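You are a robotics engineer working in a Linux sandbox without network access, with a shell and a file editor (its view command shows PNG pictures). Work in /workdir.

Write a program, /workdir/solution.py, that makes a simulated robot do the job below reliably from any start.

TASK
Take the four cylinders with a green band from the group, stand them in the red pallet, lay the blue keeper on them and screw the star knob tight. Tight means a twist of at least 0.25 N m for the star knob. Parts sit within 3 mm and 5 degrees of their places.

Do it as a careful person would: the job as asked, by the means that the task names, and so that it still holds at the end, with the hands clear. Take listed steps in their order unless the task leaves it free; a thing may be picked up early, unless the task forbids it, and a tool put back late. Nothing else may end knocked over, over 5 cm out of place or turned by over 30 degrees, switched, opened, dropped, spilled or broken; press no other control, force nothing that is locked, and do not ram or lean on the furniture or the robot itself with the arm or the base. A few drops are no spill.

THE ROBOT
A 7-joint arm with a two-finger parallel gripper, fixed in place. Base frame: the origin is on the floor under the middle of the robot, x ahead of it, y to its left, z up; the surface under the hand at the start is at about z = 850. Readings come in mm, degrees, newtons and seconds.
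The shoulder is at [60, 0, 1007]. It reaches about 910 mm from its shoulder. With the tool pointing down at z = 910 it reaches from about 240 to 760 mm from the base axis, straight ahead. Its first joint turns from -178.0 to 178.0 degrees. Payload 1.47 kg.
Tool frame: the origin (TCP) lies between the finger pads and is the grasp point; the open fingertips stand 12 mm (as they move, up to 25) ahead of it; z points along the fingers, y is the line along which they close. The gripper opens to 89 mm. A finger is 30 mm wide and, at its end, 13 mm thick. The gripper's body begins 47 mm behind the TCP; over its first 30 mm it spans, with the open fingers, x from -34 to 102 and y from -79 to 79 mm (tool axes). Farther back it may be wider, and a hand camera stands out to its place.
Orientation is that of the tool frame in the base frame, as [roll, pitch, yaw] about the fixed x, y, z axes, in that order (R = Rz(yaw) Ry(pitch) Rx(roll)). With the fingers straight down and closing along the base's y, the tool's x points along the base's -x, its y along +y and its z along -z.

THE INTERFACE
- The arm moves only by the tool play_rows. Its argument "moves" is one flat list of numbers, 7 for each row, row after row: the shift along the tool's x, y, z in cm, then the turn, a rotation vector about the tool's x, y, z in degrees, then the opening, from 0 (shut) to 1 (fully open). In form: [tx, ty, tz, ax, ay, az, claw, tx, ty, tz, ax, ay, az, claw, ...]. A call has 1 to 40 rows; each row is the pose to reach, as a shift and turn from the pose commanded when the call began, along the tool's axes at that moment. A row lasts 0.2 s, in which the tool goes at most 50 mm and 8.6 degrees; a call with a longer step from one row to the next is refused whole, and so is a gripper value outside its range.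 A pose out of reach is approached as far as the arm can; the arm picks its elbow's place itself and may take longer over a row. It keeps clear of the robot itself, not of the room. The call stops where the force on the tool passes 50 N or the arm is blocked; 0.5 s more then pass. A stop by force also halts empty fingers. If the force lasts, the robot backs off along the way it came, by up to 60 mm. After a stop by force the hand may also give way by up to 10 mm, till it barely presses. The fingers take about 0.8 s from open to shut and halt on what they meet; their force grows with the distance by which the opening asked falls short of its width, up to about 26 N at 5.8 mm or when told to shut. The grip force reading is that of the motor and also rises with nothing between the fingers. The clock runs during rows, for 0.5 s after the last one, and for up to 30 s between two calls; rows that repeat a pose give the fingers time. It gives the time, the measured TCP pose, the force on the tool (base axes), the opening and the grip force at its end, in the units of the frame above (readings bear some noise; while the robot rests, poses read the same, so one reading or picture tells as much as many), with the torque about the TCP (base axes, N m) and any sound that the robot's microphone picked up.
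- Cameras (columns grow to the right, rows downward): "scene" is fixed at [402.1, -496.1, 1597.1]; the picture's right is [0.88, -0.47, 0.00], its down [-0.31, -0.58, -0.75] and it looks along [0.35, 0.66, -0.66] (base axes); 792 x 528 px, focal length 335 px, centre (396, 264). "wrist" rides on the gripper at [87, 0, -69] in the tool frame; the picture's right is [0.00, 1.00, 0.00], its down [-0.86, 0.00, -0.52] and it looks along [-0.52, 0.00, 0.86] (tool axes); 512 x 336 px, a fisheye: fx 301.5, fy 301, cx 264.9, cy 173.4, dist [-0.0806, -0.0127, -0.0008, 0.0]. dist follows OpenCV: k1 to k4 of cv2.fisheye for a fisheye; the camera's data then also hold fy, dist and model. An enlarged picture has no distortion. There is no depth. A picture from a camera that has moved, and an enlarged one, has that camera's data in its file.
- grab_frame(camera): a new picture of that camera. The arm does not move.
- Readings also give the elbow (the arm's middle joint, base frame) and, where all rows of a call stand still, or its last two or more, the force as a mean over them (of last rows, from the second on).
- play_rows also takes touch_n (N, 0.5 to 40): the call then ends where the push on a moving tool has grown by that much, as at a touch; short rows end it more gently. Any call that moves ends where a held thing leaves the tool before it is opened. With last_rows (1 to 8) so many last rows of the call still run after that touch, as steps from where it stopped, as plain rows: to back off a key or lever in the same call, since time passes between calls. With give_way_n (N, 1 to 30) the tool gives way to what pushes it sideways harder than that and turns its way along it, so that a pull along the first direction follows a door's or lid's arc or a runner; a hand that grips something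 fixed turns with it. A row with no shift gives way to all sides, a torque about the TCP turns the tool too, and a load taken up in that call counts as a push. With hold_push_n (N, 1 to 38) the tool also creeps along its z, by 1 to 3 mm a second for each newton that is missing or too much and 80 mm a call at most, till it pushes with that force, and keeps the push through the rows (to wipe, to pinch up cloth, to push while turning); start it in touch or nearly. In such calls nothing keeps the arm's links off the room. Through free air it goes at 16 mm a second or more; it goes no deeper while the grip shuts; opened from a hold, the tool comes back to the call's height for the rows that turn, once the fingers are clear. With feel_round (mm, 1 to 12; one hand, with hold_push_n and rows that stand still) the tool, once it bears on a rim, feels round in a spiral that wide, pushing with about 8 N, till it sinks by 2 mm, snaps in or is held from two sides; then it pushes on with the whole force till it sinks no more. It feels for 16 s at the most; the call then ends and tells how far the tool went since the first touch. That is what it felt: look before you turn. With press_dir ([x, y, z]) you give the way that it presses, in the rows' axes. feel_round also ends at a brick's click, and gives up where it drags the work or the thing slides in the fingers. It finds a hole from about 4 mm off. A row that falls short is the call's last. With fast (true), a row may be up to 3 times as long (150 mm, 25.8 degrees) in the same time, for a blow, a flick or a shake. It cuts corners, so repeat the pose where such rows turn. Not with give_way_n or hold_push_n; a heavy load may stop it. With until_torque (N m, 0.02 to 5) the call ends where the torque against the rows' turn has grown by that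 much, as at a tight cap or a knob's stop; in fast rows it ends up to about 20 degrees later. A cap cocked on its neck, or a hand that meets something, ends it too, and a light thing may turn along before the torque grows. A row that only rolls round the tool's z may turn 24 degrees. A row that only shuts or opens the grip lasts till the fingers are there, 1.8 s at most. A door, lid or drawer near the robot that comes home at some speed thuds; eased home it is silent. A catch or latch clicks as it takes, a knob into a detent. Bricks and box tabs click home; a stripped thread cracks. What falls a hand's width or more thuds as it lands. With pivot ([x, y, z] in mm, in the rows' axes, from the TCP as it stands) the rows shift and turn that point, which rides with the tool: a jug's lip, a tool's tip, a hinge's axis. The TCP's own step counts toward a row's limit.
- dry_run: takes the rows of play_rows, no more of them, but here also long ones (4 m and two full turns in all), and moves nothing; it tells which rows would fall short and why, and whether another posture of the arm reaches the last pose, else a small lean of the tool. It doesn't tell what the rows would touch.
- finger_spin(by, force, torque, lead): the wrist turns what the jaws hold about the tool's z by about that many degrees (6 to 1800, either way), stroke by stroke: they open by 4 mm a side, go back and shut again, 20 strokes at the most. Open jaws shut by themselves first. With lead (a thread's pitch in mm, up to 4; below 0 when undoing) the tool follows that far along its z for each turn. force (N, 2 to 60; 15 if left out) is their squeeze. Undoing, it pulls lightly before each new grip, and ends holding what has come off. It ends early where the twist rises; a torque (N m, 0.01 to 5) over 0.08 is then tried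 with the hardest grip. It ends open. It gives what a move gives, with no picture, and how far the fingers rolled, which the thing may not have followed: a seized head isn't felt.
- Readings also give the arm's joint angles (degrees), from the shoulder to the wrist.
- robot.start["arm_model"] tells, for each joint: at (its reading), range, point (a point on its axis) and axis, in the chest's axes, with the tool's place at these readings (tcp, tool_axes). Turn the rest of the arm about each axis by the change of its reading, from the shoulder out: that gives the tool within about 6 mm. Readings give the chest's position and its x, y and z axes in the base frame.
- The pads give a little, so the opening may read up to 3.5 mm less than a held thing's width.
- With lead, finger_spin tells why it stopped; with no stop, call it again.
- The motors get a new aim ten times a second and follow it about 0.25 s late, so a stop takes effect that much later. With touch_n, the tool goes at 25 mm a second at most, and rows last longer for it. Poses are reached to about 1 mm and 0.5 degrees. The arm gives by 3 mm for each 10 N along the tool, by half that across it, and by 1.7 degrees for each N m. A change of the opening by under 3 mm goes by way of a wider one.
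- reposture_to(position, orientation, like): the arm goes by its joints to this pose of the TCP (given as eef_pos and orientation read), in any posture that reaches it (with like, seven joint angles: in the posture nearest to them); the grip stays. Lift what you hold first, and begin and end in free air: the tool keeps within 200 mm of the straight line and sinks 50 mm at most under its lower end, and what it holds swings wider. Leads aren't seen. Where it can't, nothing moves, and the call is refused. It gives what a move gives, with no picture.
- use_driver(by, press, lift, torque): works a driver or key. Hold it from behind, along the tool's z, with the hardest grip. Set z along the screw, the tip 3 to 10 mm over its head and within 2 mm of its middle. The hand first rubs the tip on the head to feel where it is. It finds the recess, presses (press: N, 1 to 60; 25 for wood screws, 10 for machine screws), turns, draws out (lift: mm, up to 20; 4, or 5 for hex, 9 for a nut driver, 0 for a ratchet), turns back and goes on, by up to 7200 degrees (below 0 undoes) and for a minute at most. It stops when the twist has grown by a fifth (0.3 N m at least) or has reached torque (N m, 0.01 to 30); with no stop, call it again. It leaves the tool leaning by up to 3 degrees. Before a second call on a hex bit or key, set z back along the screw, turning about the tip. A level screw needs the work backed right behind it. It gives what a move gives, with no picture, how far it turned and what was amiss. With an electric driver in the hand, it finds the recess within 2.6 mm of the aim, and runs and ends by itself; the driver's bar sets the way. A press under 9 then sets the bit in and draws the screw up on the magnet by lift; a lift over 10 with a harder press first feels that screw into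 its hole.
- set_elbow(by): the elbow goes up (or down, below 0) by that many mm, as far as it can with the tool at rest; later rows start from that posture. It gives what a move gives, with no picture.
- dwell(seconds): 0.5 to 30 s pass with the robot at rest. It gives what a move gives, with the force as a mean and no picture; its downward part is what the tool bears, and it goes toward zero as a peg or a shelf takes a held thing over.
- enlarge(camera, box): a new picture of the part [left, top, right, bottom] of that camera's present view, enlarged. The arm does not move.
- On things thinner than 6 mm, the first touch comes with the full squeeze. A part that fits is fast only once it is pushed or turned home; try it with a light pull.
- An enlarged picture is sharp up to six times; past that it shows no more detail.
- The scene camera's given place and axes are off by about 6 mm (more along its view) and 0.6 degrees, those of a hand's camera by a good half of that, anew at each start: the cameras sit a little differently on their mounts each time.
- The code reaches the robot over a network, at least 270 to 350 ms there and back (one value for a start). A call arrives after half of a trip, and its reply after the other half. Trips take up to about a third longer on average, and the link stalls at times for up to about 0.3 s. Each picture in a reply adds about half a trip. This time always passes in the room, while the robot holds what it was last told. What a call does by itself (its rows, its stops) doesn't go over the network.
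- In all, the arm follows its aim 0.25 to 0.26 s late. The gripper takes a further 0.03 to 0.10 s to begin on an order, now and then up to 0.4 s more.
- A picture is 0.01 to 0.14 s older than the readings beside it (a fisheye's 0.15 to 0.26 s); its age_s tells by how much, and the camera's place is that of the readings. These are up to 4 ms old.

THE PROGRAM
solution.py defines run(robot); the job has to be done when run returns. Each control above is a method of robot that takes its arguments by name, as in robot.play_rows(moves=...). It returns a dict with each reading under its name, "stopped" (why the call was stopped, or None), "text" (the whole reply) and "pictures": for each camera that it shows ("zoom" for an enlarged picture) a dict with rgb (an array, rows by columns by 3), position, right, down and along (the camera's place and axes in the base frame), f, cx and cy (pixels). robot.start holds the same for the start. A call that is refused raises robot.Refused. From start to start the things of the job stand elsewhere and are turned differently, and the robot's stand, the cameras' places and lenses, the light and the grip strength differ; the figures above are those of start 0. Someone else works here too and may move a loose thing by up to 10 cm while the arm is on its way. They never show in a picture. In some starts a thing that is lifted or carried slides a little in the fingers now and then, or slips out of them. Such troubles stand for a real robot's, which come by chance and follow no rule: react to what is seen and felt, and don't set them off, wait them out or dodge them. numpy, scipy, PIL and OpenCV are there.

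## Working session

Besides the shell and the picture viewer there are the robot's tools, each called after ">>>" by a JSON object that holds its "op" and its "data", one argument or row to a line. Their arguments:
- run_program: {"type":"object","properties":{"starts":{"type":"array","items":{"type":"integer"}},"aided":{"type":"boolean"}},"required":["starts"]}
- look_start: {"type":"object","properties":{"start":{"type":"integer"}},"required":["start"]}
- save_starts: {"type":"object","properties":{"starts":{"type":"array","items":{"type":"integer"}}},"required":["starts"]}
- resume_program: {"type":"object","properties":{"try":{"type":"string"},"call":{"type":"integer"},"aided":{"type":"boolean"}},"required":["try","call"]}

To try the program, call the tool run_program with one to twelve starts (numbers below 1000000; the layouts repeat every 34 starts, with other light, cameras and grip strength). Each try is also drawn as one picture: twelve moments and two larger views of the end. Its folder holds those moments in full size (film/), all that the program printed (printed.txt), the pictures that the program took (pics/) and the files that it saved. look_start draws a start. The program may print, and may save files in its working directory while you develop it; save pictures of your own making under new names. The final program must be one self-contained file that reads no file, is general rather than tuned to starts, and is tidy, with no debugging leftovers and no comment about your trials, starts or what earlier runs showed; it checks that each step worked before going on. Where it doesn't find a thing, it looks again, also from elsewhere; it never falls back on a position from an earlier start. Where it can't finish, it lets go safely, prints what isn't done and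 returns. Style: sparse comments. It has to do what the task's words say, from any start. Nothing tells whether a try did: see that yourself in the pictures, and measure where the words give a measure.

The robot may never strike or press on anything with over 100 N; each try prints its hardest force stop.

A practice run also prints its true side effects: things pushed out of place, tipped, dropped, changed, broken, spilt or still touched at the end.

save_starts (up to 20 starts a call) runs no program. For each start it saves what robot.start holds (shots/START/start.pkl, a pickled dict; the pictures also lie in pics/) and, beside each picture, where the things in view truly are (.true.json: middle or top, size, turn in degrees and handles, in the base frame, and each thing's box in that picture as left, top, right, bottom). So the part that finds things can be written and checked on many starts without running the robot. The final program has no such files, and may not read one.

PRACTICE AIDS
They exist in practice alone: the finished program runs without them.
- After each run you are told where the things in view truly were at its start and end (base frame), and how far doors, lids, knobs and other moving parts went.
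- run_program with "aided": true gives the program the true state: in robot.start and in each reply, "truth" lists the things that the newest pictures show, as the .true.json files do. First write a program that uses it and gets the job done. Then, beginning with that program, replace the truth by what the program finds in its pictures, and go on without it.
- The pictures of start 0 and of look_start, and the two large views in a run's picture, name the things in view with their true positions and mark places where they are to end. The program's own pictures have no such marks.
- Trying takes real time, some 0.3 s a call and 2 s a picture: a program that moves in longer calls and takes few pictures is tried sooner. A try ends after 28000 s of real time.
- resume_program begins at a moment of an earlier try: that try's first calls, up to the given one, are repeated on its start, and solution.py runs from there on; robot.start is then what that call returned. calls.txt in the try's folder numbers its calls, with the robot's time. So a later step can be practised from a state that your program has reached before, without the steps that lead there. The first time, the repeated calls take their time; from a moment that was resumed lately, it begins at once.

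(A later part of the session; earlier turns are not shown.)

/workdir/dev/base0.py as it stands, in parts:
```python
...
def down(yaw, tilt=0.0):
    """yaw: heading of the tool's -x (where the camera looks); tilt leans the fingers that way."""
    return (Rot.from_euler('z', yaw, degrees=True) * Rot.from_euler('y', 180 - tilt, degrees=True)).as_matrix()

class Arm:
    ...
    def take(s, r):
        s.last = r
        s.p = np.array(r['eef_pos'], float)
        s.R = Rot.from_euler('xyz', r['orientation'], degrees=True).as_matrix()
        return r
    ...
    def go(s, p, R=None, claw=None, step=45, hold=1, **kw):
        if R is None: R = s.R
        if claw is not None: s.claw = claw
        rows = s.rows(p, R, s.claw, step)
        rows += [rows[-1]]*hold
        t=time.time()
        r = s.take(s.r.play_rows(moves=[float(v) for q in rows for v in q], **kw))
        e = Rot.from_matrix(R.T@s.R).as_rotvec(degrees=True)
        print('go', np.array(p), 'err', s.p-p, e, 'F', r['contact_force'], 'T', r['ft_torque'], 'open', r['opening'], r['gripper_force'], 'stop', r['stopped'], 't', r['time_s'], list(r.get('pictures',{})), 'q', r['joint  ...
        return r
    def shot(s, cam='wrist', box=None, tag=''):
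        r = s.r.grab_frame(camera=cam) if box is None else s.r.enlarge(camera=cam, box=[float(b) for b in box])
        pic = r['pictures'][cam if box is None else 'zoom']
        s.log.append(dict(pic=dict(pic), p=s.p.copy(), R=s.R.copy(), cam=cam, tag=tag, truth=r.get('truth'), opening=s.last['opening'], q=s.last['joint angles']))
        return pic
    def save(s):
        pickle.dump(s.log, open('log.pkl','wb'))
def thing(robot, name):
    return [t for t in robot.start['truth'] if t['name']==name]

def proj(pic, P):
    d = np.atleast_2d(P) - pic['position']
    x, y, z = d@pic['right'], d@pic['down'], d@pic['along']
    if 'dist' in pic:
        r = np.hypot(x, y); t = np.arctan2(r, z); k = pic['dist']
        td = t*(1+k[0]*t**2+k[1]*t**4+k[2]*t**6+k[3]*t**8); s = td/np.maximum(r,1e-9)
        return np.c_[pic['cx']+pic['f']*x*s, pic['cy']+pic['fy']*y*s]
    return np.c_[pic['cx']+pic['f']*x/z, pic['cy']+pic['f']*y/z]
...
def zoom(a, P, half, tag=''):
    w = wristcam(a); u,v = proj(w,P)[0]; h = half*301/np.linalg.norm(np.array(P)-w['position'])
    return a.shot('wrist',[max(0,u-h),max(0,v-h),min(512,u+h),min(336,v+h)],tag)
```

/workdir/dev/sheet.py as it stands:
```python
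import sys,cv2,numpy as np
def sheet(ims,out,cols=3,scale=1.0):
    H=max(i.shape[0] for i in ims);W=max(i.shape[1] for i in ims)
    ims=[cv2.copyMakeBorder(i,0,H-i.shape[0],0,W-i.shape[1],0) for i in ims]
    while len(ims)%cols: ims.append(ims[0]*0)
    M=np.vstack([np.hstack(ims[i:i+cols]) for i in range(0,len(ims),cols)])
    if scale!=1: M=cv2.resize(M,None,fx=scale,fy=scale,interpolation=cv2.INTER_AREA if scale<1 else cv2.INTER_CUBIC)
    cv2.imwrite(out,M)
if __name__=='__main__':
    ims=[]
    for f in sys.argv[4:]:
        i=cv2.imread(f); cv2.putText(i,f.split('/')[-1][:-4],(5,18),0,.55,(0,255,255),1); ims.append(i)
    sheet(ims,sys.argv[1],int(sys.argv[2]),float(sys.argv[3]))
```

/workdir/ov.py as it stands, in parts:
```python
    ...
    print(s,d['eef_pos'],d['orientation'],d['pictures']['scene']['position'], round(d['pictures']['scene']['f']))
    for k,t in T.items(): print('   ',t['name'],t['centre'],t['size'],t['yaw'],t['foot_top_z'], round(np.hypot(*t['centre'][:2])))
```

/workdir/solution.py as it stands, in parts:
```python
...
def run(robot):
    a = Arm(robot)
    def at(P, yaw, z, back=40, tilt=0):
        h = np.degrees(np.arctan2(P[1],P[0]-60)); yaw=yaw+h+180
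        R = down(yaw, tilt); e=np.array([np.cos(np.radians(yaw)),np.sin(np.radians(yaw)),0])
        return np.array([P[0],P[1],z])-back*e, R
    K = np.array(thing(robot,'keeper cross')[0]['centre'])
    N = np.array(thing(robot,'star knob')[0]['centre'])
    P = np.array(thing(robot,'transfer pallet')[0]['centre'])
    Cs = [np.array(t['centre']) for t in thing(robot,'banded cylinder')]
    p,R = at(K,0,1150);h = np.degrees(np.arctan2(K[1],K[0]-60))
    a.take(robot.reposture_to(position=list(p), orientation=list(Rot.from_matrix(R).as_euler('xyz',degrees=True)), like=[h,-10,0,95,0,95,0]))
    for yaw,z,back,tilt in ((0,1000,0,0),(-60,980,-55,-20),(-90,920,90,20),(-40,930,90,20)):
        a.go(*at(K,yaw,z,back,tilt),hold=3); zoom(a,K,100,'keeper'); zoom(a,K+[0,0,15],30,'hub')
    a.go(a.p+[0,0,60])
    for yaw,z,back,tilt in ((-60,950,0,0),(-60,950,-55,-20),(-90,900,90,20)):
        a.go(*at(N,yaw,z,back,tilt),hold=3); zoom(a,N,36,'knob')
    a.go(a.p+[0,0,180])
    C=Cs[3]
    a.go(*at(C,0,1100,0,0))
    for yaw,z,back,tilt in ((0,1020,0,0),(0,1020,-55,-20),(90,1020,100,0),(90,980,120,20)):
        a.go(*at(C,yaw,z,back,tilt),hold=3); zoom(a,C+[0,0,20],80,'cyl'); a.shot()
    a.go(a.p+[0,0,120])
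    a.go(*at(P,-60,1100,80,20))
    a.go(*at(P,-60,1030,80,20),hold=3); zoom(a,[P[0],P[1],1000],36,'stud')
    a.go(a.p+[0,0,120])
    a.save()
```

View /workdir/pics/a.png

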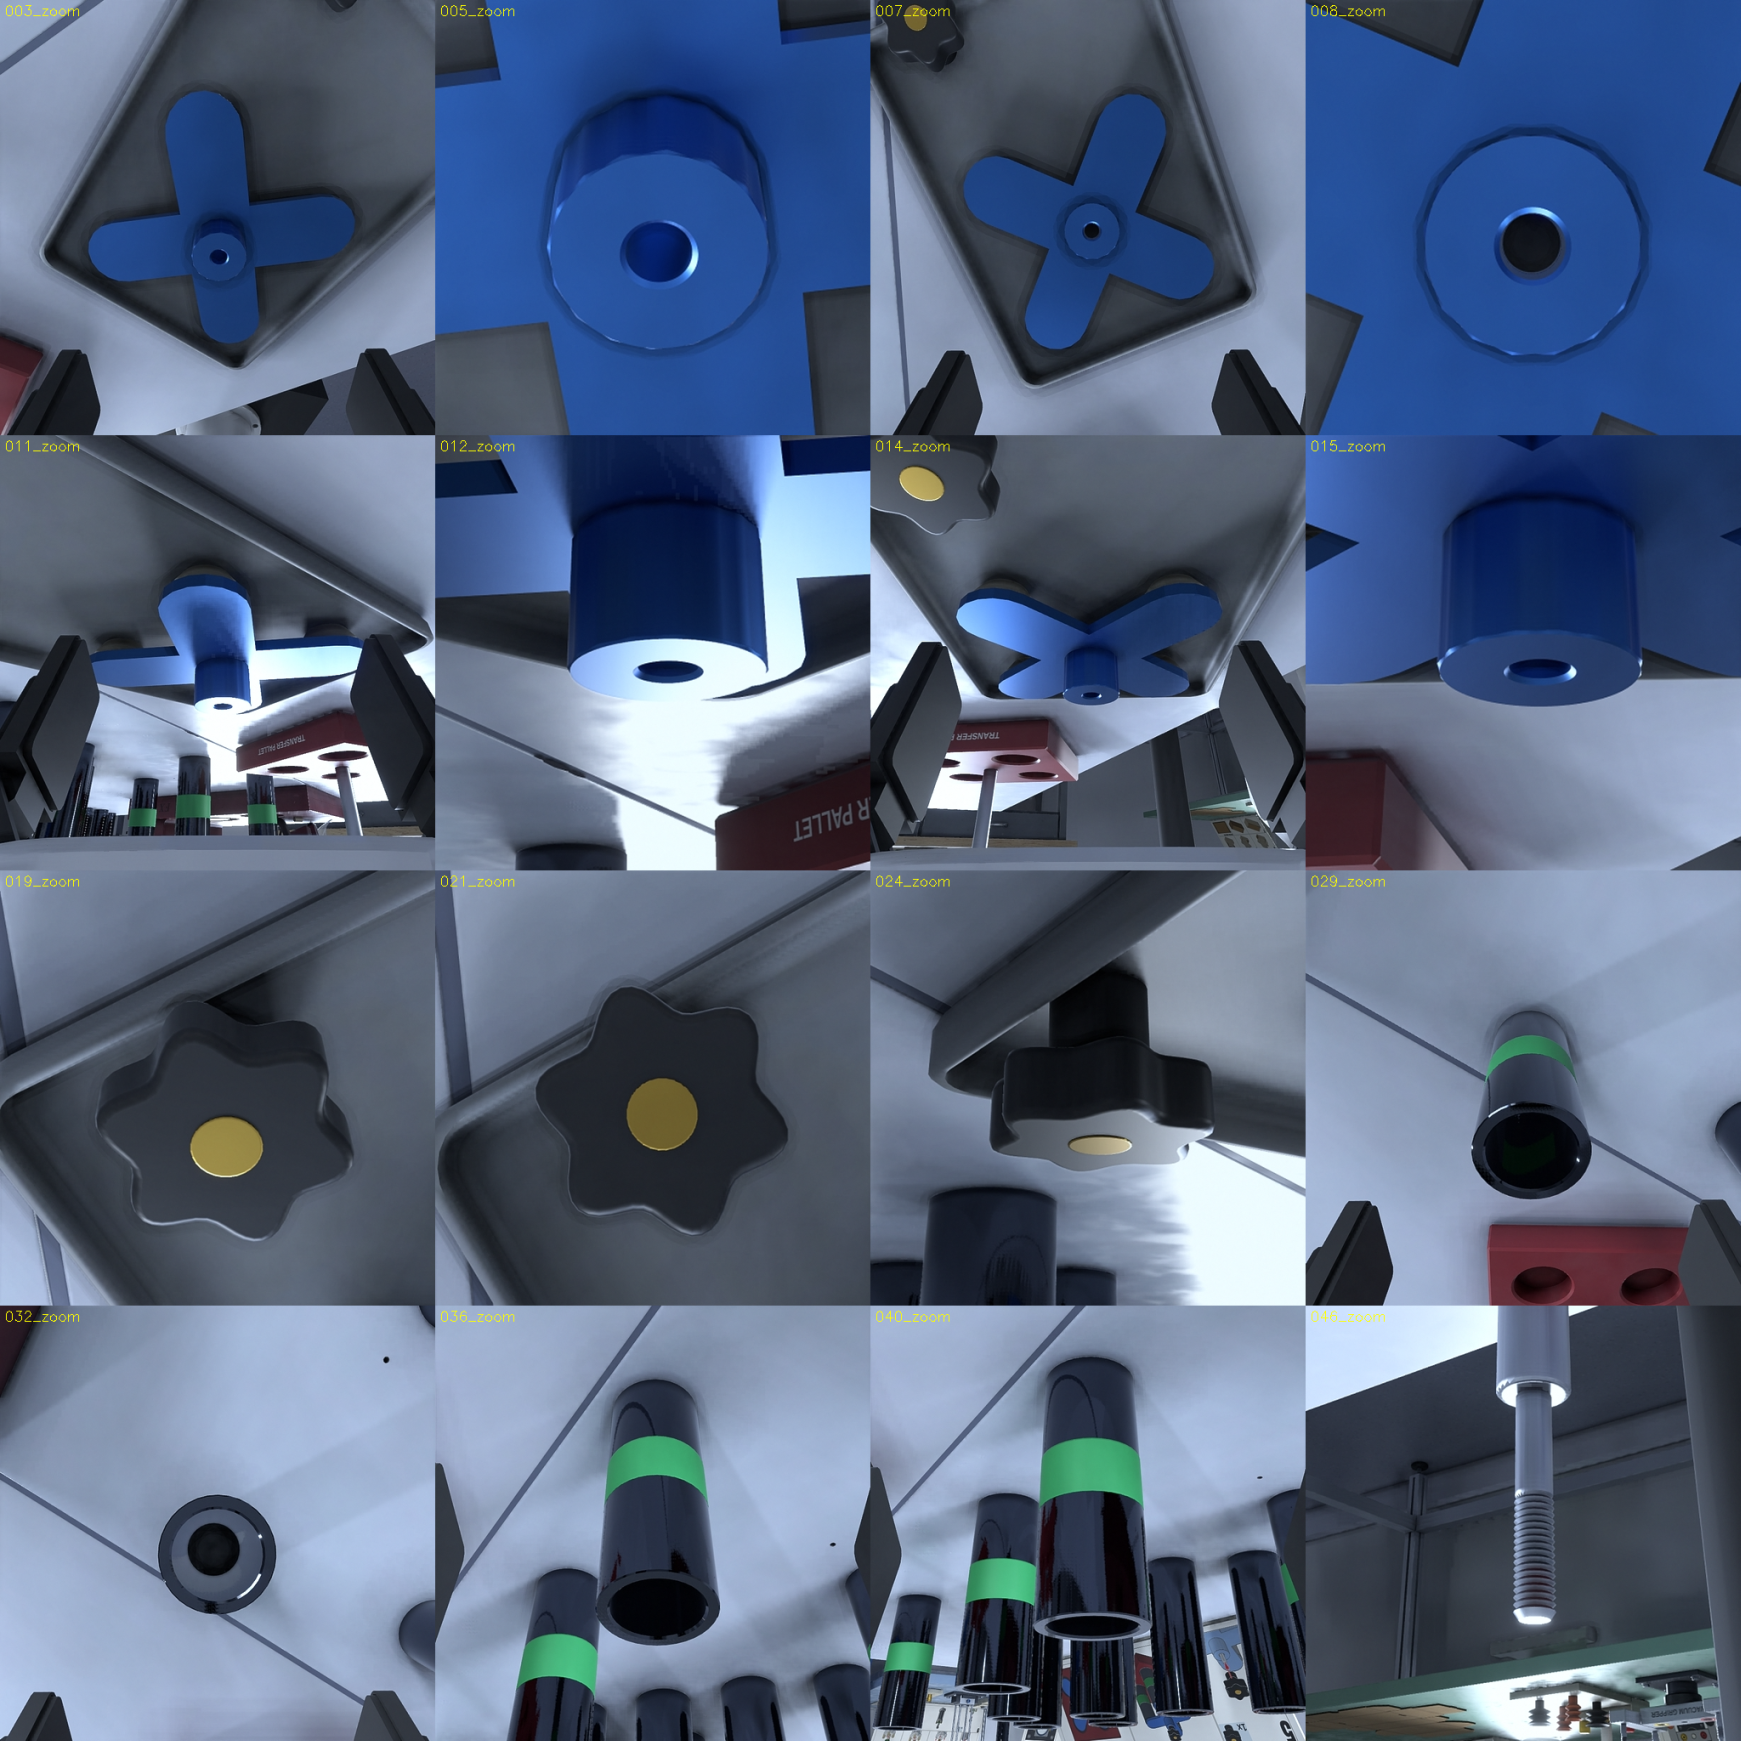

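```bash
cd /workdir/dev; cat > base1.py <<'E'
exec_dummy=None
class Arm2(Arm):
    def __init__(s, robot):
        super().__init__(robot); s.cp=s.p.copy(); s.cR=s.R.copy()
    def call(s, name, **kw):
        r = s.take(getattr(s.r,name)(**kw))
        extra = [l for l in r['text'].split('\n') if l.split(':')[0] not in ('time_s','eef_pos','orientation','contact_force','ft_torque','opening','gripper_force','joint angles','elbow','chest position','chest axes','mean force')]
        print(f"{name} t={r['time_s']} p={s.p} o={r['orientation']} F={r.get('mean force',r['contact_force'])} T={r['ft_torque']} open={r['opening']} g={r['gripper_force']} q={r['joint angles']} stop={r['stopped']}", extra)
        return r
    def sync(s): s.cp=s.p.copy(); s.cR=s.R.copy()
    def go(s, p, R=None, claw=None, step=45, hold=2, **kw):
        if R is None: R = s.cR
        p=np.array(p,float)
        if claw is not None: s.claw = claw
        d = s.cR.T @ (p - s.cp); w = Rot.from_matrix(s.cR.T @ R).as_rotvec(degrees=True)
        n = max(1, int(np.ceil(max(np.linalg.norm(d)/step, np.linalg.norm(w)/8))))
        rows = [[*(d*k/n/10), *(w*k/n), s.claw] for k in range(1, n+1)]
        rows += [rows[-1]]*min(hold,40-len(rows))
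        print('->',p,kw,end=' ')
        r = s.call('play_rows', moves=[float(v) for q in rows for v in q], **kw)
        if r['stopped'] or 'hold_push_n' in kw or np.linalg.norm(s.p-p)>4: s.sync()
        else:
            s.cp=p+.3*(s.p-p); s.cR=R@Rot.from_rotvec(.3*Rot.from_matrix(R.T@s.R).as_rotvec()).as_matrix()
        return r
    def repost(s,p,yaw,tilt=0):
        h=head(p); j7=(h+180-yaw+180)%360-180
        s.call('reposture_to',position=[float(v) for v in p], orientation=list(Rot.from_matrix(down(yaw,tilt)).as_euler('xyz',degrees=True)), like=[h,0,0,90,0,90,j7]); s.sync()
def head(p): return float(np.degrees(np.arctan2(p[1],p[0]-60)))
def unit(a): return np.array([np.cos(np.radians(a)),np.sin(np.radians(a)),0])
def wrap(a,m=360): return (a+m/2)%m-m/2
def scene_zoom(a,P,half,tag=''):
    sc=a.r.start['pictures']['scene'] if 'scene' in a.r.start.get('pictures',{}) else a.r.grab_frame(camera='scene')['pictures']['scene']
    u,v=proj(sc,P)[0];h=half*sc['f']/((np.array(P)-sc['position'])@sc['along'])
    return a.shot('scene',[u-1.5*h,v-h,u+1.5*h,v+h],tag)
E
cat > e4.py <<'E'
def run(robot):
    a = Arm2(robot)
    kt=thing(robot,'keeper cross')[0]; K = np.array(kt['centre'])
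    nt=thing(robot,'star knob')[0]; N = np.array(nt['centre'])
    pt=thing(robot,'transfer pallet')[0]; P = np.array(pt['centre'])
    Cs = [np.array(t['centre']) for t in thing(robot,'banded cylinder')]
    Cs.sort(key=lambda c:-np.hypot(c[0]-60,c[1]))
    at=lambda p,z: np.array([p[0],p[1],z])
    dirs=[pt['yaw']+45+90*k for k in range(4)]
    for C in Cs:
        far=np.hypot(C[0]-60,C[1])>670
        tilt=-25 if far else 0
        yaw=head(C)+180
        a.repost(at(C-unit(head(C))*(40 if far else 0),1130),yaw,tilt)
        a.go(at(C,1010),down(yaw,tilt),claw=.8); zoom(a,at(C,930),70,'pre')
        a.go(at(C,953),step=20)
        a.go(a.cp,claw=0,hold=4); a.shot(tag='grip')
        a.go(at(C,1010),step=30,hold=4); a.shot(tag='lift')
        a.go(at(C-unit(head(C))*(40 if far else 0),1130))
        d=min(dirs,key=lambda d:abs(wrap(d-head(P)-(180 if far else 0)))); dirs.remove(d)
        S=P+63.6*unit(d); yaw=d if far else d+180
        j=wrap(yaw-head(S)-180); yaw+=np.clip(j,-145,145)-j
        a.go(at(S,1150),down(yaw,tilt))
        a.go(at(S,1000),hold=4); a.shot(tag='over'); zoom(a,at(S,890),50,'over')
        a.go(at(S,986),hold=1)
        a.go(at(S,950),step=1.5,touch_n=4)
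        a.call('dwell',seconds=.5)
        a.go(a.cp,claw=.75,hold=3)
        a.go(at(S,1130),claw=.75)
        a.go(a.cp,claw=1)
    yaw=head(K)+180
    a.repost(at(K,1100),yaw)
    a.go(at(K,960),down(yaw)); a.go(at(K,kt['foot_top_z'][1]+5),claw=.65,step=20)
    a.go(a.cp,claw=0,hold=4); a.shot(tag='grip')
    a.go(at(K,1100),hold=4); a.shot(tag='lift')
    yaw+=wrap(pt['yaw']-kt['yaw'],90)
    a.go(at(P,1110),down(yaw)); a.shot(tag='over')
    a.go(at(P,1072),hold=3); a.shot(tag='over'); scene_zoom(a,at(P,1020),90)
    a.go(at(P,1012),step=1.5,touch_n=4); a.call('dwell',seconds=.5)
    a.go(at(P,1000),step=1,touch_n=4); a.call('dwell',seconds=.5); scene_zoom(a,at(P,1000),90)
    a.go(a.cp,claw=.65,hold=3); a.go(at(P,1100),claw=.65); zoom(a,at(P,1000),100,'keeper on')
    yaw=head(N)+180; yaw+=wrap(nt['yaw']-yaw,60)
    a.repost(at(N,1100),yaw)
    a.go(at(N,950),down(yaw),claw=.7); zoom(a,at(N,880),35,'knob'); a.go(at(N,nt['foot_top_z'][1]+3),step=20)
    a.go(a.cp,claw=0,hold=4); a.shot(tag='grip')
    a.go(at(N,1100),hold=4); a.shot(tag='lift')
    a.go(at(P,1100),down(head(P)+180+60)); a.shot(tag='over')
    a.go(at(P,1062),hold=3); a.shot(tag='over'); zoom(a,at(P,1035),35,'over');scene_zoom(a,at(P,1020),60)
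    a.save()
E
cat base0.py base1.py e4.py > ../solution.py
```

```text
(no output)
```

>>> {"op": "run_program", "data": {
  "starts": [0],
  "aided": true
}}

```text
start 0: the program crashed; ended at 144 s after 89 calls; force stops 0; side effects: pal keeper is still touched; picture: runs/007_start0/film.png
truly, at the start (base frame, mm): transfer pallet middle [186.0, 324.0, 936.0], turned 77.0 degrees; banded cylinder middle [324.0, 483.0, 909.0], turned 151.0 degrees; banded cylinder middle [544.0, 306.0, 909.0], turned 142.0 degrees; banded cylinder middle [363.0, 696.0, 909.0], turned 90.0 degrees; banded cylinder middle [184.0, 575.0, 909.0], turned -93.0 degrees; keeper cross middle [403.0, 110.0, 874.0], turned -20.0 degrees; star knob middle [549.0, 103.0, 869.0], turned -30.0 degrees
truly, at the end (base frame, mm): transfer pallet middle [186.0, 324.0, 936.0], turned 77.0 degrees; banded cylinder middle [387.0, 419.0, 873.0], turned 86.0 degrees; banded cylinder middle [152.0, 378.0, 921.0], turned -131.0 degrees; banded cylinder middle [116.0, 284.0, 927.0], turned 55.0 degrees; banded cylinder middle [240.0, 359.0, 921.0], turned -136.0 degrees; keeper cross middle [188.0, 324.0, 1050.0], turned -13.0 degrees; star knob middle [549.0, 103.0, 869.0], turned -30.0 degrees; black cylinder middle [490.0, 443.0, 909.0], turned 66.0 degrees; black cylinder middle [488.0, 517.0, 909.0], turned 29.0 degrees; keeper tray middle [436.0, 98.0, 857.0], turned -20.0 degrees; black cylinder middle [564.0, 443.0, 909.0], turned 103.0 degrees; black cylinder middle [484.0, 590.0, 909.0], turned -8.0 degrees
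_rows t=130.4 p=[401.3 107.  960.4] o=[180.0, -0.2, 17.8] F=[0.45, -0.23, -0.5] T=[-0.03, -0.01, 0.01] open=88.8 g=0.0 q=[17.0, -21.2, 0.5, 139.2, 0.2, 61.8, -0.4] stop=None ["joints allow a turn about the tool's z of: [230.0, -230.0]"]
-> [403. 110. 899.] {} play_rows t=132.4 p=[402.1 111.6 899.5] o=[180.0, -0.2, 17.8] F=[0.33, 0.17, -0.42] T=[-0.04, -0.05, -0.03] open=57.9 g=0.1 q=[16.9, -16.2, 0.9, 145.7, 0.3, 50.3, -0.2] stop=None ["joints allow a turn about the tool's z of: [220.0, -220.0]"]
-> [402.73 110.48 899.15] {} play_rows t=134.7 p=[402.1 111.5 899.5] o=[180.0, -0.2, 17.8] F=[0.06, -0.25, 0.24] T=[-0.03, 0.01, 0.0] open=31.7 g=25.8 q=[16.9, -16.2, 0.9, 145.7, 0.3, 50.3, -0.2] stop=None ["joints allow a turn about the tool's z of: [220.0, -220.0]"]
-> [ 403.  110. 1100.] {} play_rows t=137.7 p=[ 399.7  112.9 1096.7] o=[180.0, -0.2, 17.8] F=[-0.41, -0.09, -2.26] T=[0.02, -0.01, 0.03] open=31.7 g=26.2 q=[16.6, -23.2, 1.3, 118.4, 0.6, 84.6, 0.1] stop=None ["joints allow a turn about the tool's z of: [250.0, -250.0]"]
-> [ 186.  324. 1110.] {} play_rows t=140.8 p=[ 187.5  323.  1112.8] o=[179.7, 0.0, 24.8] F=[-0.59, 0.36, -2.46] T=[-0.03, -0.01, -0.02] open=31.7 g=26.3 q=[28.6, -29.3, 29.0, 116.2, 13.4, 90.1, 29.6] stop=None ["joints allow a turn about the tool's z of: [100.0, -220.0]"]
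-> [ 186.  324. 1072.] {} play_rows t=142.8 p=[ 188.1  324.7 1074.2] o=[179.7, -0.1, 24.8] F=[0.21, 0.02, -3.1] T=[-0.02, -0.01, -0.02] open=31.7 g=25.6 q=[29.1, -30.1, 30.0, 123.0, 14.3, 84.1, 29.2] stop=None ["joints allow a turn about the tool's z of: [90.0, -220.0]"]
-> [ 186.  324. 1012.] {'touch_n': 4} Traceback (most recent call last):
  File "<frozen runpy>", line 203, in _run_module_as_main
  File "<frozen runpy>", line 88, in _run_code
  File "solution.py", line 130, in run
    a.go(at(P,1012),step=1.5,touch_n=4); a.call('dwell',seconds=.5)
    ~~~~^^^^^^^^^^^^^^^^^^^^^^^^^^^^^^^
  File "solution.py", line 77, in go
    r = s.call('play_rows', moves=[float(v) for q in rows for v in q], **kw)
  File "solution.py", line 63, in call
    r = s.take(getattr(s.r,name)(**kw))
               ~~~~~~~~~~~~~~~~~^^^^^^
    return self._answer()
           ~~~~~~~~~~~~^^
Refused: moves must be a list of 7 to 280 entries
```

```bash
cd /workdir; d=$(ls -d runs/* | tail -1); cat $d/printed.txt; python3 dev/sheet.py pics/a.png 4 0.85 $(ls $d/pics/*wrist.png)
```

```text
reposture_to t=2.7 p=[ 347.2  659.7 1130.5] o=[-180.0, -25.2, 66.4] F=[0.5, 1.2, 0.5] T=[-0.01, -0.02, 0.01] open=88.8 g=0.0 q=[66.5, 34.6, -0.1, 51.1, 0.1, 69.1, 0.0] stop=None []
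-> [ 363.  696. 1010.] {} play_rows t=4.5 p=[ 361.7  697.5 1009.4] o=[-179.9, -25.1, 66.7] F=[0.28, 0.64, -0.29] T=[-0.01, -0.02, 0.0] open=70.9 g=0.1 q=[66.3, 41.9, 0.6, 59.1, -0.5, 54.0, 0.3] stop=None ["joints allow a turn about the tool's z of: [190.0, -190.0]"]
-> [363. 696. 953.] {} play_rows t=6.8 p=[363.5 694.4 951.5] o=[179.9, -24.9, 66.6] F=[-0.29, 0.18, -0.16] T=[-0.05, 0.0, -0.03] open=70.9 g=0.1 q=[65.8, 42.2, 0.9, 68.0, -0.7, 44.9, 0.2] stop=None ["joints allow a turn about the tool's z of: [190.0, -190.0]"]
-> [363.15 695.52 952.55] {} play_rows t=9.0 p=[363.  694.7 951.7] o=[179.9, -24.9, 66.6] F=[-0.28, 0.2, 0.1] T=[-0.03, -0.02, 0.03] open=46.5 g=26.0 q=[65.8, 42.2, 0.9, 68.0, -0.7, 44.9, 0.2] stop=None ["joints allow a turn about the tool's z of: [190.0, -190.0]"]
-> [ 363.  696. 1010.] {} play_rows t=11.4 p=[ 361.7  695.2 1010.7] o=[179.9, -24.9, 66.6] F=[0.02, 0.07, -6.12] T=[0.0, 0.01, -0.01] open=46.5 g=26.1 q=[65.8, 41.8, 1.2, 59.1, -1.0, 54.3, 0.4] stop=None ["joints allow a turn about the tool's z of: [190.0, -190.0]"]
-> [ 347.03  659.32 1130.  ] {} play_rows t=13.7 p=[ 344.8  660.6 1131.5] o=[179.9, -24.9, 66.6] F=[-0.46, -0.63, -5.57] T=[-0.02, 0.02, 0.02] open=46.5 g=26.1 q=[65.7, 35.4, 1.9, 49.4, -1.4, 70.4, 0.6] stop=None ["joints allow a turn about the tool's z of: [180.0, -180.0]"]
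-> [ 132.06  290.3  1150.  ] {} play_rows t=16.9 p=[ 134.1  288.  1148.2] o=[-179.8, -24.7, 32.0] F=[-0.8, -0.95, -6.06] T=[-0.03, 0.03, 0.01] open=46.5 g=25.8 q=[72.0, -47.8, 11.1, 131.5, -10.2, 79.1, 49.2] stop=None ["joints allow a turn about the tool's z of: [160.0, -270.0]"]
-> [ 132.06  290.3  1000.  ] {} play_rows t=19.3 p=[ 131.7  287.8 1000.3] o=[-179.8, -24.7, 32.0] F=[0.1, 0.39, -6.66] T=[-0.02, 0.01, -0.01] open=46.5 g=25.9 q=[73.9, -52.3, 13.0, 157.6, -10.2, 58.5, 55.5] stop=None ["joints allow a turn about the tool's z of: [170.0, -280.0]"]
-> [132.06 290.3  986.  ] {} play_rows t=21.5 p=[133.8 290.1 986.2] o=[-179.9, -24.8, 32.0] F=[-0.3, -0.1, -6.7] T=[0.01, 0.0, -0.02] open=46.5 g=25.6 q=[73.5, -51.3, 13.6, 159.5, -10.3, 55.5, 56.3] stop=None ["joints allow a turn about the tool's z of: [170.0, -280.0]"]
-> [132.06 290.3  950.  ] {'touch_n': 4} play_rows t=23.6 p=[131.7 290.1 981.5] o=[179.9, -24.7, 32.0] F=[-0.1, 0.2, -5.6] T=[-0.04, 0.02, 0.01] open=46.5 g=26.1 q=[73.3, -50.7, 14.1, 159.8, -10.2, 54.7, 56.7] stop=stopped in row 7: the force on the tool changed by as much as was asked; the commanded pose now lies on the row's line, as far along as the tool got ["joints allow a turn about the tool's z of: [170.0, -280.0]", "stopped in row 7: the force on the tool changed by as much as was asked; the commanded pose now lies on the row's line, as far along as the tool got"]
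dwell t=24.9 p=[131.7 290.3 981.5] o=[-179.8, -24.7, 32.0] F=[-0.03, -0.17, -5.92] T=[0.0, -0.01, -0.01] open=46.5 g=25.9 q=[73.4, -50.7, 14.0, 159.9, -10.2, 54.6, 56.6] stop=None []
-> [131.7 290.1 981.5] {} play_rows t=26.7 p=[131.7 290.2 981.5] o=[-179.8, -24.7, 32.0] F=[0.0, 0.02, -1.08] T=[0.02, -0.01, 0.01] open=66.4 g=0.0 q=[73.4, -50.7, 14.0, 159.9, -10.2, 54.6, 56.6] stop=None ["joints allow a turn about the tool's z of: [170.0, -280.0]"]
-> [ 132.06  290.3  1130.  ] {} play_rows t=28.8 p=[ 132.3  293.2 1130.9] o=[-179.8, -24.7, 32.0] F=[-0.1, 0.09, 0.21] T=[-0.03, -0.02, -0.02] open=66.4 g=0.1 q=[71.3, -48.0, 12.1, 134.6, -9.6, 76.2, 49.7] stop=None ["joints allow a turn about the tool's z of: [160.0, -270.0]"]
-> [ 132.13  291.17 1130.27] {} play_rows t=30.4 p=[ 132.3  293.2 1130.7] o=[-179.8, -24.7, 32.0] F=[0.14, 0.22, -0.14] T=[0.01, 0.0, 0.02] open=88.6 g=0.1 q=[71.3, -48.0, 12.1, 134.6, -9.6, 76.2, 49.7] stop=None ["joints allow a turn about the tool's z of: [160.0, -270.0]"]
reposture_to t=33.0 p=[ 183.9  575.6 1129.8] o=[-179.9, 0.0, 77.7] F=[0.7, -0.8, 0.1] T=[-0.02, -0.04, 0.01] open=88.6 g=0.1 q=[75.1, 30.1, 5.1, 48.7, -2.5, 101.4, 1.3] stop=None []
-> [ 184.  575. 1010.] {} play_rows t=34.8 p=[ 184.8  577.3 1008.3] o=[179.9, 0.0, 78.0] F=[0.32, 0.19, -0.59] T=[-0.01, -0.01, 0.05] open=70.9 g=0.0 q=[76.0, 23.0, 2.3, 79.9, -1.0, 77.1, 0.3] stop=None ["joints allow a turn about the tool's z of: [180.0, -180.0]"]
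-> [184. 575. 953.] {} play_rows t=37.1 p=[182.8 572.5 952.8] o=[179.9, 0.0, 78.0] F=[-0.14, 0.24, -0.27] T=[0.0, -0.02, 0.01] open=70.9 g=0.0 q=[75.6, 23.2, 2.8, 88.8, -1.3, 68.0, 0.6] stop=None ["joints allow a turn about the tool's z of: [180.0, -200.0]"]
-> [183.64 574.25 952.94] {} play_rows t=39.3 p=[182.6 572.6 953.1] o=[179.9, -0.1, 78.1] F=[-0.01, 0.09, 0.01] T=[0.01, 0.11, -0.02] open=46.2 g=26.5 q=[75.6, 23.2, 2.8, 88.8, -1.3, 68.0, 0.6] stop=None ["joints allow a turn about the tool's z of: [180.0, -200.0]"]
-> [ 184.  575. 1010.] {} play_rows t=41.8 p=[ 183.7  574.7 1010.3] o=[180.0, 0.0, 78.1] F=[0.06, -0.17, -5.78] T=[-0.02, 0.0, 0.01] open=46.2 g=25.8 q=[75.3, 22.3, 3.4, 80.6, -1.4, 77.0, 0.7] stop=None ["joints allow a turn about the tool's z of: [180.0, -180.0]"]
-> [ 184.  575. 1130.] {} play_rows t=44.0 p=[ 186.9  574.  1129. ] o=[179.9, 0.0, 78.1] F=[0.12, -0.74, -5.36] T=[-0.01, 0.0, -0.01] open=46.2 g=25.1 q=[75.2, 29.6, 4.3, 49.7, -2.2, 100.7, 0.5] stop=None ["joints allow a turn about the tool's z of: [180.0, -180.0]"]
-> [ 239.94  357.7  1150.  ] {} play_rows t=46.4 p=[ 239.9  355.9 1150. ] o=[180.0, 0.1, 31.9] F=[-0.04, -0.63, -6.31] T=[-0.04, 0.0, -0.02] open=45.5 g=25.6 q=[70.6, -13.4, -6.2, 100.7, -1.4, 92.6, 32.7] stop=None ["joints allow a turn about the tool's z of: [140.0, -210.0]"]
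-> [ 239.94  357.7  1000.  ] {} play_rows t=48.9 p=[241.2 356.4 999.8] o=[180.0, 0.1, 32.0] F=[0.07, 0.3, -6.9] T=[0.0, 0.0, 0.0] open=45.5 g=25.4 q=[68.3, -14.4, -4.9, 126.5, -1.3, 68.0, 32.1] stop=None ["joints allow a turn about the tool's z of: [150.0, -260.0]"]
-> [239.94 357.7  986.  ] {} play_rows t=51.0 p=[241.8 358.5 986.7] o=[180.0, 0.1, 32.0] F=[-1.0, 0.2, -5.4] T=[0.03, 0.0, 0.01] open=45.5 g=25.5 q=[68.2, -13.8, -4.6, 128.1, -1.2, 65.8, 32.3] stop=None ["joints allow a turn about the tool's z of: [150.0, -210.0]"]
-> [239.94 357.7  950.  ] {'touch_n': 4} play_rows t=53.1 p=[238.6 359.9 981.7] o=[180.0, 0.1, 31.9] F=[-0.2, 0.3, -6.7] T=[-0.01, 0.03, 0.01] open=45.5 g=25.3 q=[68.2, -13.5, -4.4, 128.6, -1.1, 64.9, 32.4] stop=stopped in row 7: the force on the tool changed by as much as was asked; the commanded pose now lies on the row's line, as far along as the tool got ["joints allow a turn about the tool's z of: [150.0, -210.0]", "stopped in row 7: the force on the tool changed by as much as was asked; the commanded pose now lies on the row's line, as far along as the tool got"]
dwell t=54.4 p=[238.6 358.7 982.9] o=[180.0, 0.1, 32.0] F=[-0.02, -0.25, -6.05] T=[0.01, 0.0, 0.01] open=45.5 g=25.0 q=[68.2, -13.5, -4.4, 128.6, -1.1, 65.0, 32.5] stop=None []
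-> [238.6 359.9 981.7] {} play_rows t=56.2 p=[238.6 358.6 982.8] o=[180.0, 0.1, 32.0] F=[0.05, 0.1, -0.58] T=[-0.01, -0.01, 0.01] open=66.6 g=0.1 q=[68.2, -13.5, -4.4, 128.6, -1.1, 64.9, 32.4] stop=None ["joints allow a turn about the tool's z of: [150.0, -210.0]"]
-> [ 239.94  357.7  1130.  ] {} play_rows t=58.2 p=[ 240.9  359.  1132.3] o=[180.0, 0.1, 32.0] F=[-0.14, -0.33, 0.42] T=[0.04, 0.0, 0.0] open=66.6 g=0.0 q=[66.3, -13.4, -2.6, 103.9, -0.6, 89.6, 31.9] stop=None ["joints allow a turn about the tool's z of: [150.0, -210.0]"]
-> [ 240.23  358.09 1130.69] {} play_rows t=60.0 p=[ 240.9  359.  1132.2] o=[180.0, 0.1, 32.0] F=[0.14, -0.1, 0.22] T=[0.0, 0.0, -0.02] open=88.4 g=0.1 q=[66.3, -13.4, -2.6, 103.9, -0.6, 89.6, 31.9] stop=None ["joints allow a turn about the tool's z of: [150.0, -210.0]"]
reposture_to t=61.9 p=[ 545.7  305.4 1129.5] o=[-180.0, 0.0, 32.2] F=[-0.4, 1.1, 0.1] T=[0.02, 0.02, 0.02] open=88.4 g=0.0 q=[31.9, 24.4, 0.5, 57.6, -0.2, 98.0, 0.1] stop=None []
-> [ 544.  306. 1010.] {} play_rows t=63.7 p=[ 541.5  304.2 1009.8] o=[179.9, -0.1, 32.2] F=[0.37, -0.04, -0.32] T=[-0.03, -0.02, -0.02] open=71.5 g=0.1 q=[31.6, 18.7, 0.9, 85.9, -0.4, 75.3, 0.4] stop=None ["joints allow a turn about the tool's z of: [180.0, -180.0]"]
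-> [544. 306. 953.] {} play_rows t=66.0 p=[545.8 305.5 953.2] o=[179.9, -0.1, 32.2] F=[0.25, -0.31, -0.37] T=[0.04, 0.02, 0.0] open=71.5 g=0.1 q=[31.4, 20.4, 1.1, 92.6, -0.5, 66.9, 0.4] stop=None ["joints allow a turn about the tool's z of: [180.0, -180.0]"]
-> [544.54 305.85 953.06] {} play_rows t=68.2 p=[545.7 306.  952.9] o=[-180.0, -0.1, 32.2] F=[-0.21, 0.1, 0.24] T=[-0.03, -0.07, 0.06] open=46.4 g=26.1 q=[31.3, 20.4, 1.1, 92.7, -0.5, 66.8, 0.3] stop=None ["joints allow a turn about the tool's z of: [180.0, -180.0]"]
-> [ 544.  306. 1010.] {} play_rows t=70.7 p=[ 541.9  307.1 1012. ] o=[-180.0, -0.1, 32.2] F=[-0.53, -0.12, -6.18] T=[0.01, 0.0, -0.03] open=46.4 g=25.2 q=[31.4, 18.9, 1.5, 85.4, -0.5, 75.6, 0.6] stop=None ["joints allow a turn about the tool's z of: [180.0, -180.0]"]
-> [ 544.  306. 1130.] {} play_rows t=72.9 p=[ 543.8  305.6 1131. ] o=[-180.0, -0.1, 32.2] F=[-0.53, -0.35, -5.25] T=[0.0, -0.01, 0.02] open=46.4 g=25.6 q=[31.1, 23.9, 1.9, 58.4, -0.8, 97.6, 0.5] stop=None ["joints allow a turn about the tool's z of: [180.0, -180.0]"]
-> [ 152.3   377.94 1150.  ] {} play_rows t=76.5 p=[ 153.2  377.8 1149.3] o=[-179.6, -0.1, 122.1] F=[-0.51, 0.39, -6.44] T=[-0.01, 0.03, -0.02] open=46.4 g=25.9 q=[49.4, -16.3, 21.3, 102.2, 6.1, 93.2, -51.9] stop=None ["joints allow a turn about the tool's z of: [240.0, -130.0]"]
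-> [ 152.3   377.94 1000.  ] {} play_rows t=79.0 p=[150.7 375.9 999.9] o=[-179.8, 0.0, 122.1] F=[0.06, 0.38, -6.56] T=[0.02, -0.03, -0.03] open=46.4 g=25.6 q=[52.7, -18.1, 21.1, 128.7, 7.1, 68.5, -51.9] stop=None ["joints allow a turn about the tool's z of: [220.0, -130.0]"]
-> [152.3  377.94 986.  ] {} play_rows t=81.1 p=[151.6 378.1 985.5] o=[-179.8, -0.1, 122.1] F=[-0.1, 0.1, -6.3] T=[0.01, -0.01, -0.02] open=46.4 g=25.8 q=[52.7, -17.4, 21.4, 130.3, 7.0, 66.2, -51.8] stop=None ["joints allow a turn about the tool's z of: [230.0, -130.0]"]
-> [152.3  377.94 950.  ] {'touch_n': 4} play_rows t=84.9 p=[151.2 379.1 968.1] o=[-179.8, -0.1, 122.1] F=[-0.9, 0.3, -5.2] T=[-0.01, -0.02, 0.0] open=46.4 g=26.2 q=[52.6, -16.4, 21.9, 132.4, 6.9, 63.2, -51.5] stop=stopped in row 15: the force on the tool changed by as much as was asked; the commanded pose now lies on the row's line, as far along as the tool got ["joints allow a turn about the tool's z of: [240.0, -130.0]", "stopped in row 15: the force on the tool changed by as much as was asked; the commanded pose now lies on the row's line, as far along as the tool got"]
dwell t=86.2 p=[151.1 379.2 968.1] o=[-179.8, -0.1, 122.1] F=[0.27, 0.0, -5.79] T=[0.04, 0.01, 0.02] open=46.4 g=25.2 q=[52.7, -16.4, 21.9, 132.4, 7.0, 63.1, -51.6] stop=None []
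-> [151.2 379.1 968.1] {} play_rows t=88.0 p=[151.1 379.1 968. ] o=[-179.8, -0.1, 122.1] F=[-0.05, 0.13, -0.83] T=[-0.01, 0.0, -0.03] open=67.2 g=0.0 q=[52.7, -16.4, 21.9, 132.4, 6.9, 63.1, -51.6] stop=None ["joints allow a turn about the tool's z of: [240.0, -130.0]"]
-> [ 152.3   377.94 1130.  ] {} play_rows t=90.1 p=[ 150.   378.2 1131.3] o=[-179.9, -0.2, 122.1] F=[-0.12, -0.21, 0.65] T=[0.04, 0.0, -0.04] open=67.2 g=0.0 q=[51.5, -17.3, 20.2, 106.5, 6.0, 89.9, -51.3] stop=None ["joints allow a turn about the tool's z of: [240.0, -130.0]"]
-> [ 151.61  378.02 1130.39] {} play_rows t=91.7 p=[ 150.   378.2 1131.3] o=[-179.8, -0.1, 122.1] F=[-0.19, -0.19, 0.12] T=[0.02, -0.01, -0.04] open=88.7 g=0.0 q=[51.5, -17.3, 20.2, 106.4, 6.0, 89.9, -51.3] stop=None ["joints allow a turn about the tool's z of: [240.0, -130.0]"]
reposture_to t=93.7 p=[ 325.3  484.2 1129. ] o=[180.0, -0.2, 61.3] F=[1.1, 0.4, 0.3] T=[0.0, 0.0, 0.02] open=88.7 g=0.0 q=[58.0, 18.0, 4.4, 67.0, -1.3, 94.9, 0.8] stop=None []
-> [ 324.  483. 1010.] {} play_rows t=95.6 p=[ 319.8  481.3 1013.5] o=[180.0, 0.1, 61.4] F=[-0.11, 0.6, -0.52] T=[-0.01, 0.0, -0.03] open=70.5 g=0.0 q=[57.1, 13.9, 5.3, 92.1, -1.3, 74.2, 1.3] stop=None ["joints allow a turn about the tool's z of: [180.0, -180.0]"]
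-> [324. 483. 953.] {} play_rows t=98.0 p=[323.7 484.6 949.6] o=[180.0, 0.1, 61.4] F=[0.39, 0.09, -0.37] T=[-0.02, 0.01, -0.03] open=70.5 g=0.2 q=[59.4, 16.4, 2.1, 98.8, -0.7, 64.9, 0.3] stop=None ["joints allow a turn about the tool's z of: [180.0, -180.0]"]
-> [323.91 483.48 951.98] {} play_rows t=100.2 p=[323.7 484.7 949.8] o=[-179.9, 0.0, 61.4] F=[-1.38, 0.7, 0.05] T=[0.01, 0.06, 0.03] open=46.4 g=26.0 q=[59.3, 16.4, 2.1, 98.8, -0.5, 64.9, 0.1] stop=None ["joints allow a turn about the tool's z of: [180.0, -180.0]"]
-> [ 324.  483. 1010.] {} play_rows t=102.7 p=[ 326.5  482.3 1006.9] o=[180.0, 0.1, 61.4] F=[-0.14, 0.11, -5.68] T=[0.01, 0.01, 0.03] open=46.4 g=25.9 q=[58.9, 14.6, 2.5, 92.0, -0.7, 73.5, 0.1] stop=None ["joints allow a turn about the tool's z of: [180.0, -180.0]"]
-> [ 324.  483. 1130.] {} play_rows t=105.0 p=[ 322.8  483.  1131.4] o=[180.0, 0.0, 61.4] F=[0.21, -0.29, -5.33] T=[0.0, 0.02, -0.01] open=46.4 g=25.7 q=[58.7, 17.8, 3.7, 67.1, -1.2, 95.2, 0.6] stop=None ["joints allow a turn about the tool's z of: [180.0, -180.0]"]
-> [ 219.7   270.06 1150.  ] {} play_rows t=107.6 p=[ 268.   373.6 1144.2] o=[-179.8, -0.2, -0.3] F=[-1.0, -0.3, 1.1] T=[0.04, 0.0, 0.05] open=0.1 g=19.5 q=[57.8, -8.2, 2.7, 96.7, 0.3, 91.2, 60.8] stop=stopped in row 10: the held thing left the tool; the commanded pose is now the measured one ["joints allow a turn about the tool's z of: [110.0, -240.0]", 'heard: thud', 'stopped in row 10: the held thing left the tool; the commanded pose is now the measured one']
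-> [ 219.7   270.06 1000.  ] {} play_rows t=110.2 p=[222.3 272.1 998.6] o=[179.9, -0.2, -0.2] F=[-0.09, -0.16, -0.26] T=[0.01, -0.03, -0.02] open=0.1 g=19.4 q=[57.5, -31.5, 1.4, 140.5, 0.7, 71.0, 58.7] stop=None ["joints allow a turn about the tool's z of: [140.0, -300.0]"]
-> [219.7  270.06 986.  ] {} play_rows t=112.3 p=[222.4 270.7 986.2] o=[179.8, -0.2, -0.2] F=[0.5, 0.9, 0.7] T=[0.0, -0.01, 0.0] open=0.1 g=19.9 q=[57.4, -31.6, 1.5, 142.7, 0.8, 69.0, 58.6] stop=None ["joints allow a turn about the tool's z of: [140.0, -300.0]"]
-> [219.7  270.06 950.  ] {'touch_n': 4} play_rows t=118.5 p=[219.9 269.  948.8] o=[179.8, -0.2, -0.2] F=[0.03, 0.26, 0.37] T=[-0.04, -0.03, 0.01] open=0.1 g=19.1 q=[57.0, -30.2, 2.0, 148.0, 1.1, 62.3, 58.6] stop=None ["joints allow a turn about the tool's z of: [140.0, -300.0]"]
dwell t=119.8 p=[219.9 269.  948.9] o=[179.9, -0.2, -0.2] F=[0.1, -0.26, 0.0] T=[0.01, -0.05, 0.03] open=0.1 g=20.2 q=[57.0, -30.3, 2.0, 148.0, 1.1, 62.3, 58.6] stop=None []
-> [219.76 269.74 949.64] {} play_rows t=122.4 p=[219.9 269.  948.9] o=[179.9, -0.2, -0.2] F=[0.06, 0.01, -0.25] T=[0.0, -0.03, -0.01] open=66.2 g=0.1 q=[57.0, -30.3, 2.0, 148.0, 1.1, 62.3, 58.6] stop=None ["joints allow a turn about the tool's z of: [140.0, -300.0]"]
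-> [ 219.7   270.06 1130.  ] {} play_rows t=124.6 p=[ 218.8  268.6 1127.2] o=[180.0, -0.2, -0.2] F=[-0.05, -0.43, 0.49] T=[-0.04, 0.04, -0.02] open=66.2 g=0.1 q=[57.8, -30.5, 1.1, 118.5, 0.5, 92.0, 59.0] stop=None ["joints allow a turn about the tool's z of: [140.0, -300.0]"]
-> [ 219.43  269.62 1129.16] {} play_rows t=126.2 p=[ 218.8  268.7 1127.2] o=[180.0, -0.1, -0.3] F=[0.21, -0.09, 0.33] T=[-0.01, 0.01, 0.0] open=88.8 g=0.1 q=[57.8, -30.5, 1.1, 118.5, 0.5, 92.0, 59.0] stop=None ["joints allow a turn about the tool's z of: [140.0, -300.0]"]
reposture_to t=128.4 p=[ 404.1  109.1 1100.3] o=[-179.9, 0.2, 17.7] F=[0.4, -0.1, -0.6] T=[-0.01, 0.02, -0.01] open=88.8 g=0.1 q=[17.3, -22.3, 0.3, 117.0, 0.2, 85.5, -0.2] stop=None []
-> [403. 110. 960.] {} play_rows t=130.4 p=[401.3 107.  960.4] o=[180.0, -0.2, 17.8] F=[0.45, -0.23, -0.5] T=[-0.03, -0.01, 0.01] open=88.8 g=0.0 q=[17.0, -21.2, 0.5, 139.2, 0.2, 61.8, -0.4] stop=None ["joints allow a turn about the tool's z of: [230.0, -230.0]"]
-> [403. 110. 899.] {} play_rows t=132.4 p=[402.1 111.6 899.5] o=[180.0, -0.2, 17.8] F=[0.33, 0.17, -0.42] T=[-0.04, -0.05, -0.03] open=57.9 g=0.1 q=[16.9, -16.2, 0.9, 145.7, 0.3, 50.3, -0.2] stop=None ["joints allow a turn about the tool's z of: [220.0, -220.0]"]
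-> [402.73 110.48 899.15] {} play_rows t=134.7 p=[402.1 111.5 899.5] o=[180.0, -0.2, 17.8] F=[0.06, -0.25, 0.24] T=[-0.03, 0.01, 0.0] open=31.7 g=25.8 q=[16.9, -16.2, 0.9, 145.7, 0.3, 50.3, -0.2] stop=None ["joints allow a turn about the tool's z of: [220.0, -220.0]"]
-> [ 403.  110. 1100.] {} play_rows t=137.7 p=[ 399.7  112.9 1096.7] o=[180.0, -0.2, 17.8] F=[-0.41, -0.09, -2.26] T=[0.02, -0.01, 0.03] open=31.7 g=26.2 q=[16.6, -23.2, 1.3, 118.4, 0.6, 84.6, 0.1] stop=None ["joints allow a turn about the tool's z of: [250.0, -250.0]"]
-> [ 186.  324. 1110.] {} play_rows t=140.8 p=[ 187.5  323.  1112.8] o=[179.7, 0.0, 24.8] F=[-0.59, 0.36, -2.46] T=[-0.03, -0.01, -0.02] open=31.7 g=26.3 q=[28.6, -29.3, 29.0, 116.2, 13.4, 90.1, 29.6] stop=None ["joints allow a turn about the tool's z of: [100.0, -220.0]"]
-> [ 186.  324. 1072.] {} play_rows t=142.8 p=[ 188.1  324.7 1074.2] o=[179.7, -0.1, 24.8] F=[0.21, 0.02, -3.1] T=[-0.02, -0.01, -0.02] open=31.7 g=25.6 q=[29.1, -30.1, 30.0, 123.0, 14.3, 84.1, 29.2] stop=None ["joints allow a turn about the tool's z of: [90.0, -220.0]"]
-> [ 186.  324. 1012.] {'touch_n': 4} Traceback (most recent call last):
  File "<frozen runpy>", line 203, in _run_module_as_main
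  File "<frozen runpy>", line 88, in _run_code
  File "solution.py", line 130, in run
    a.go(at(P,1012),step=1.5,touch_n=4); a.call('dwell',seconds=.5)
    ~~~~^^^^^^^^^^^^^^^^^^^^^^^^^^^^^^^
  File "solution.py", line 77, in go
    r = s.call('play_rows', moves=[float(v) for q in rows for v in q], **kw)
  File "solution.py", line 63, in call
    r = s.take(getattr(s.r,name)(**kw))
               ~~~~~~~~~~~~~~~~~^^^^^^
    return self._answer()
           ~~~~~~~~~~~~^^
Refused: moves must be a list of 7 to 280 entries
```

```bash
cd /workdir/dev; cat > e5.py <<'E'
def run(robot):
    a = Arm2(robot)
    P = np.array(thing(robot,'transfer pallet')[0]['centre']); P[2]=880
    h=head(P); p0=P+[0,0,200]+40*unit(h)
    a.repost(p0,h+180); R=down(h+180)
    rng=np.random.default_rng(1); c=p0.copy()
    def step(d,n=1,hold=2):
        nonlocal c
        c=c+d; dt=R.T@d/10
        rows=[[*(dt*k/n),0,0,0,1] for k in range(1,n+1)]; rows+=[rows[-1]]*hold
        a.take(robot.play_rows(moves=[float(v) for q in rows for v in q]))
        zoom(a,P,135,f'{np.round(d,1)} n={n}'); a.log[-1]['cmd']=c.copy()
    step(np.zeros(3))
    for k in range(6): step(np.array([.5,0,0]))
    for k in range(6): step(np.array([-.5,0,0]))
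    for k in range(4): step(np.array([0,.5,0]))
    for k in range(4): step(np.array([0,0,-2.]))
    for k in range(2):
        step(np.array([0,0,40.]),1); step(np.array([0,0,-40.]),1)
    for k in range(2):
        step(np.array([0,0,40.]),20); step(np.array([0,0,-40.]),20)
    for k in range(4):
        d=rng.normal(size=3)*12; step(d); step(-d)
    a.log.append(robot.start['arm_model'])
    a.save()
E
cat base0.py base1.py e5.py > ../solution.py
```

```text
(no output)
```

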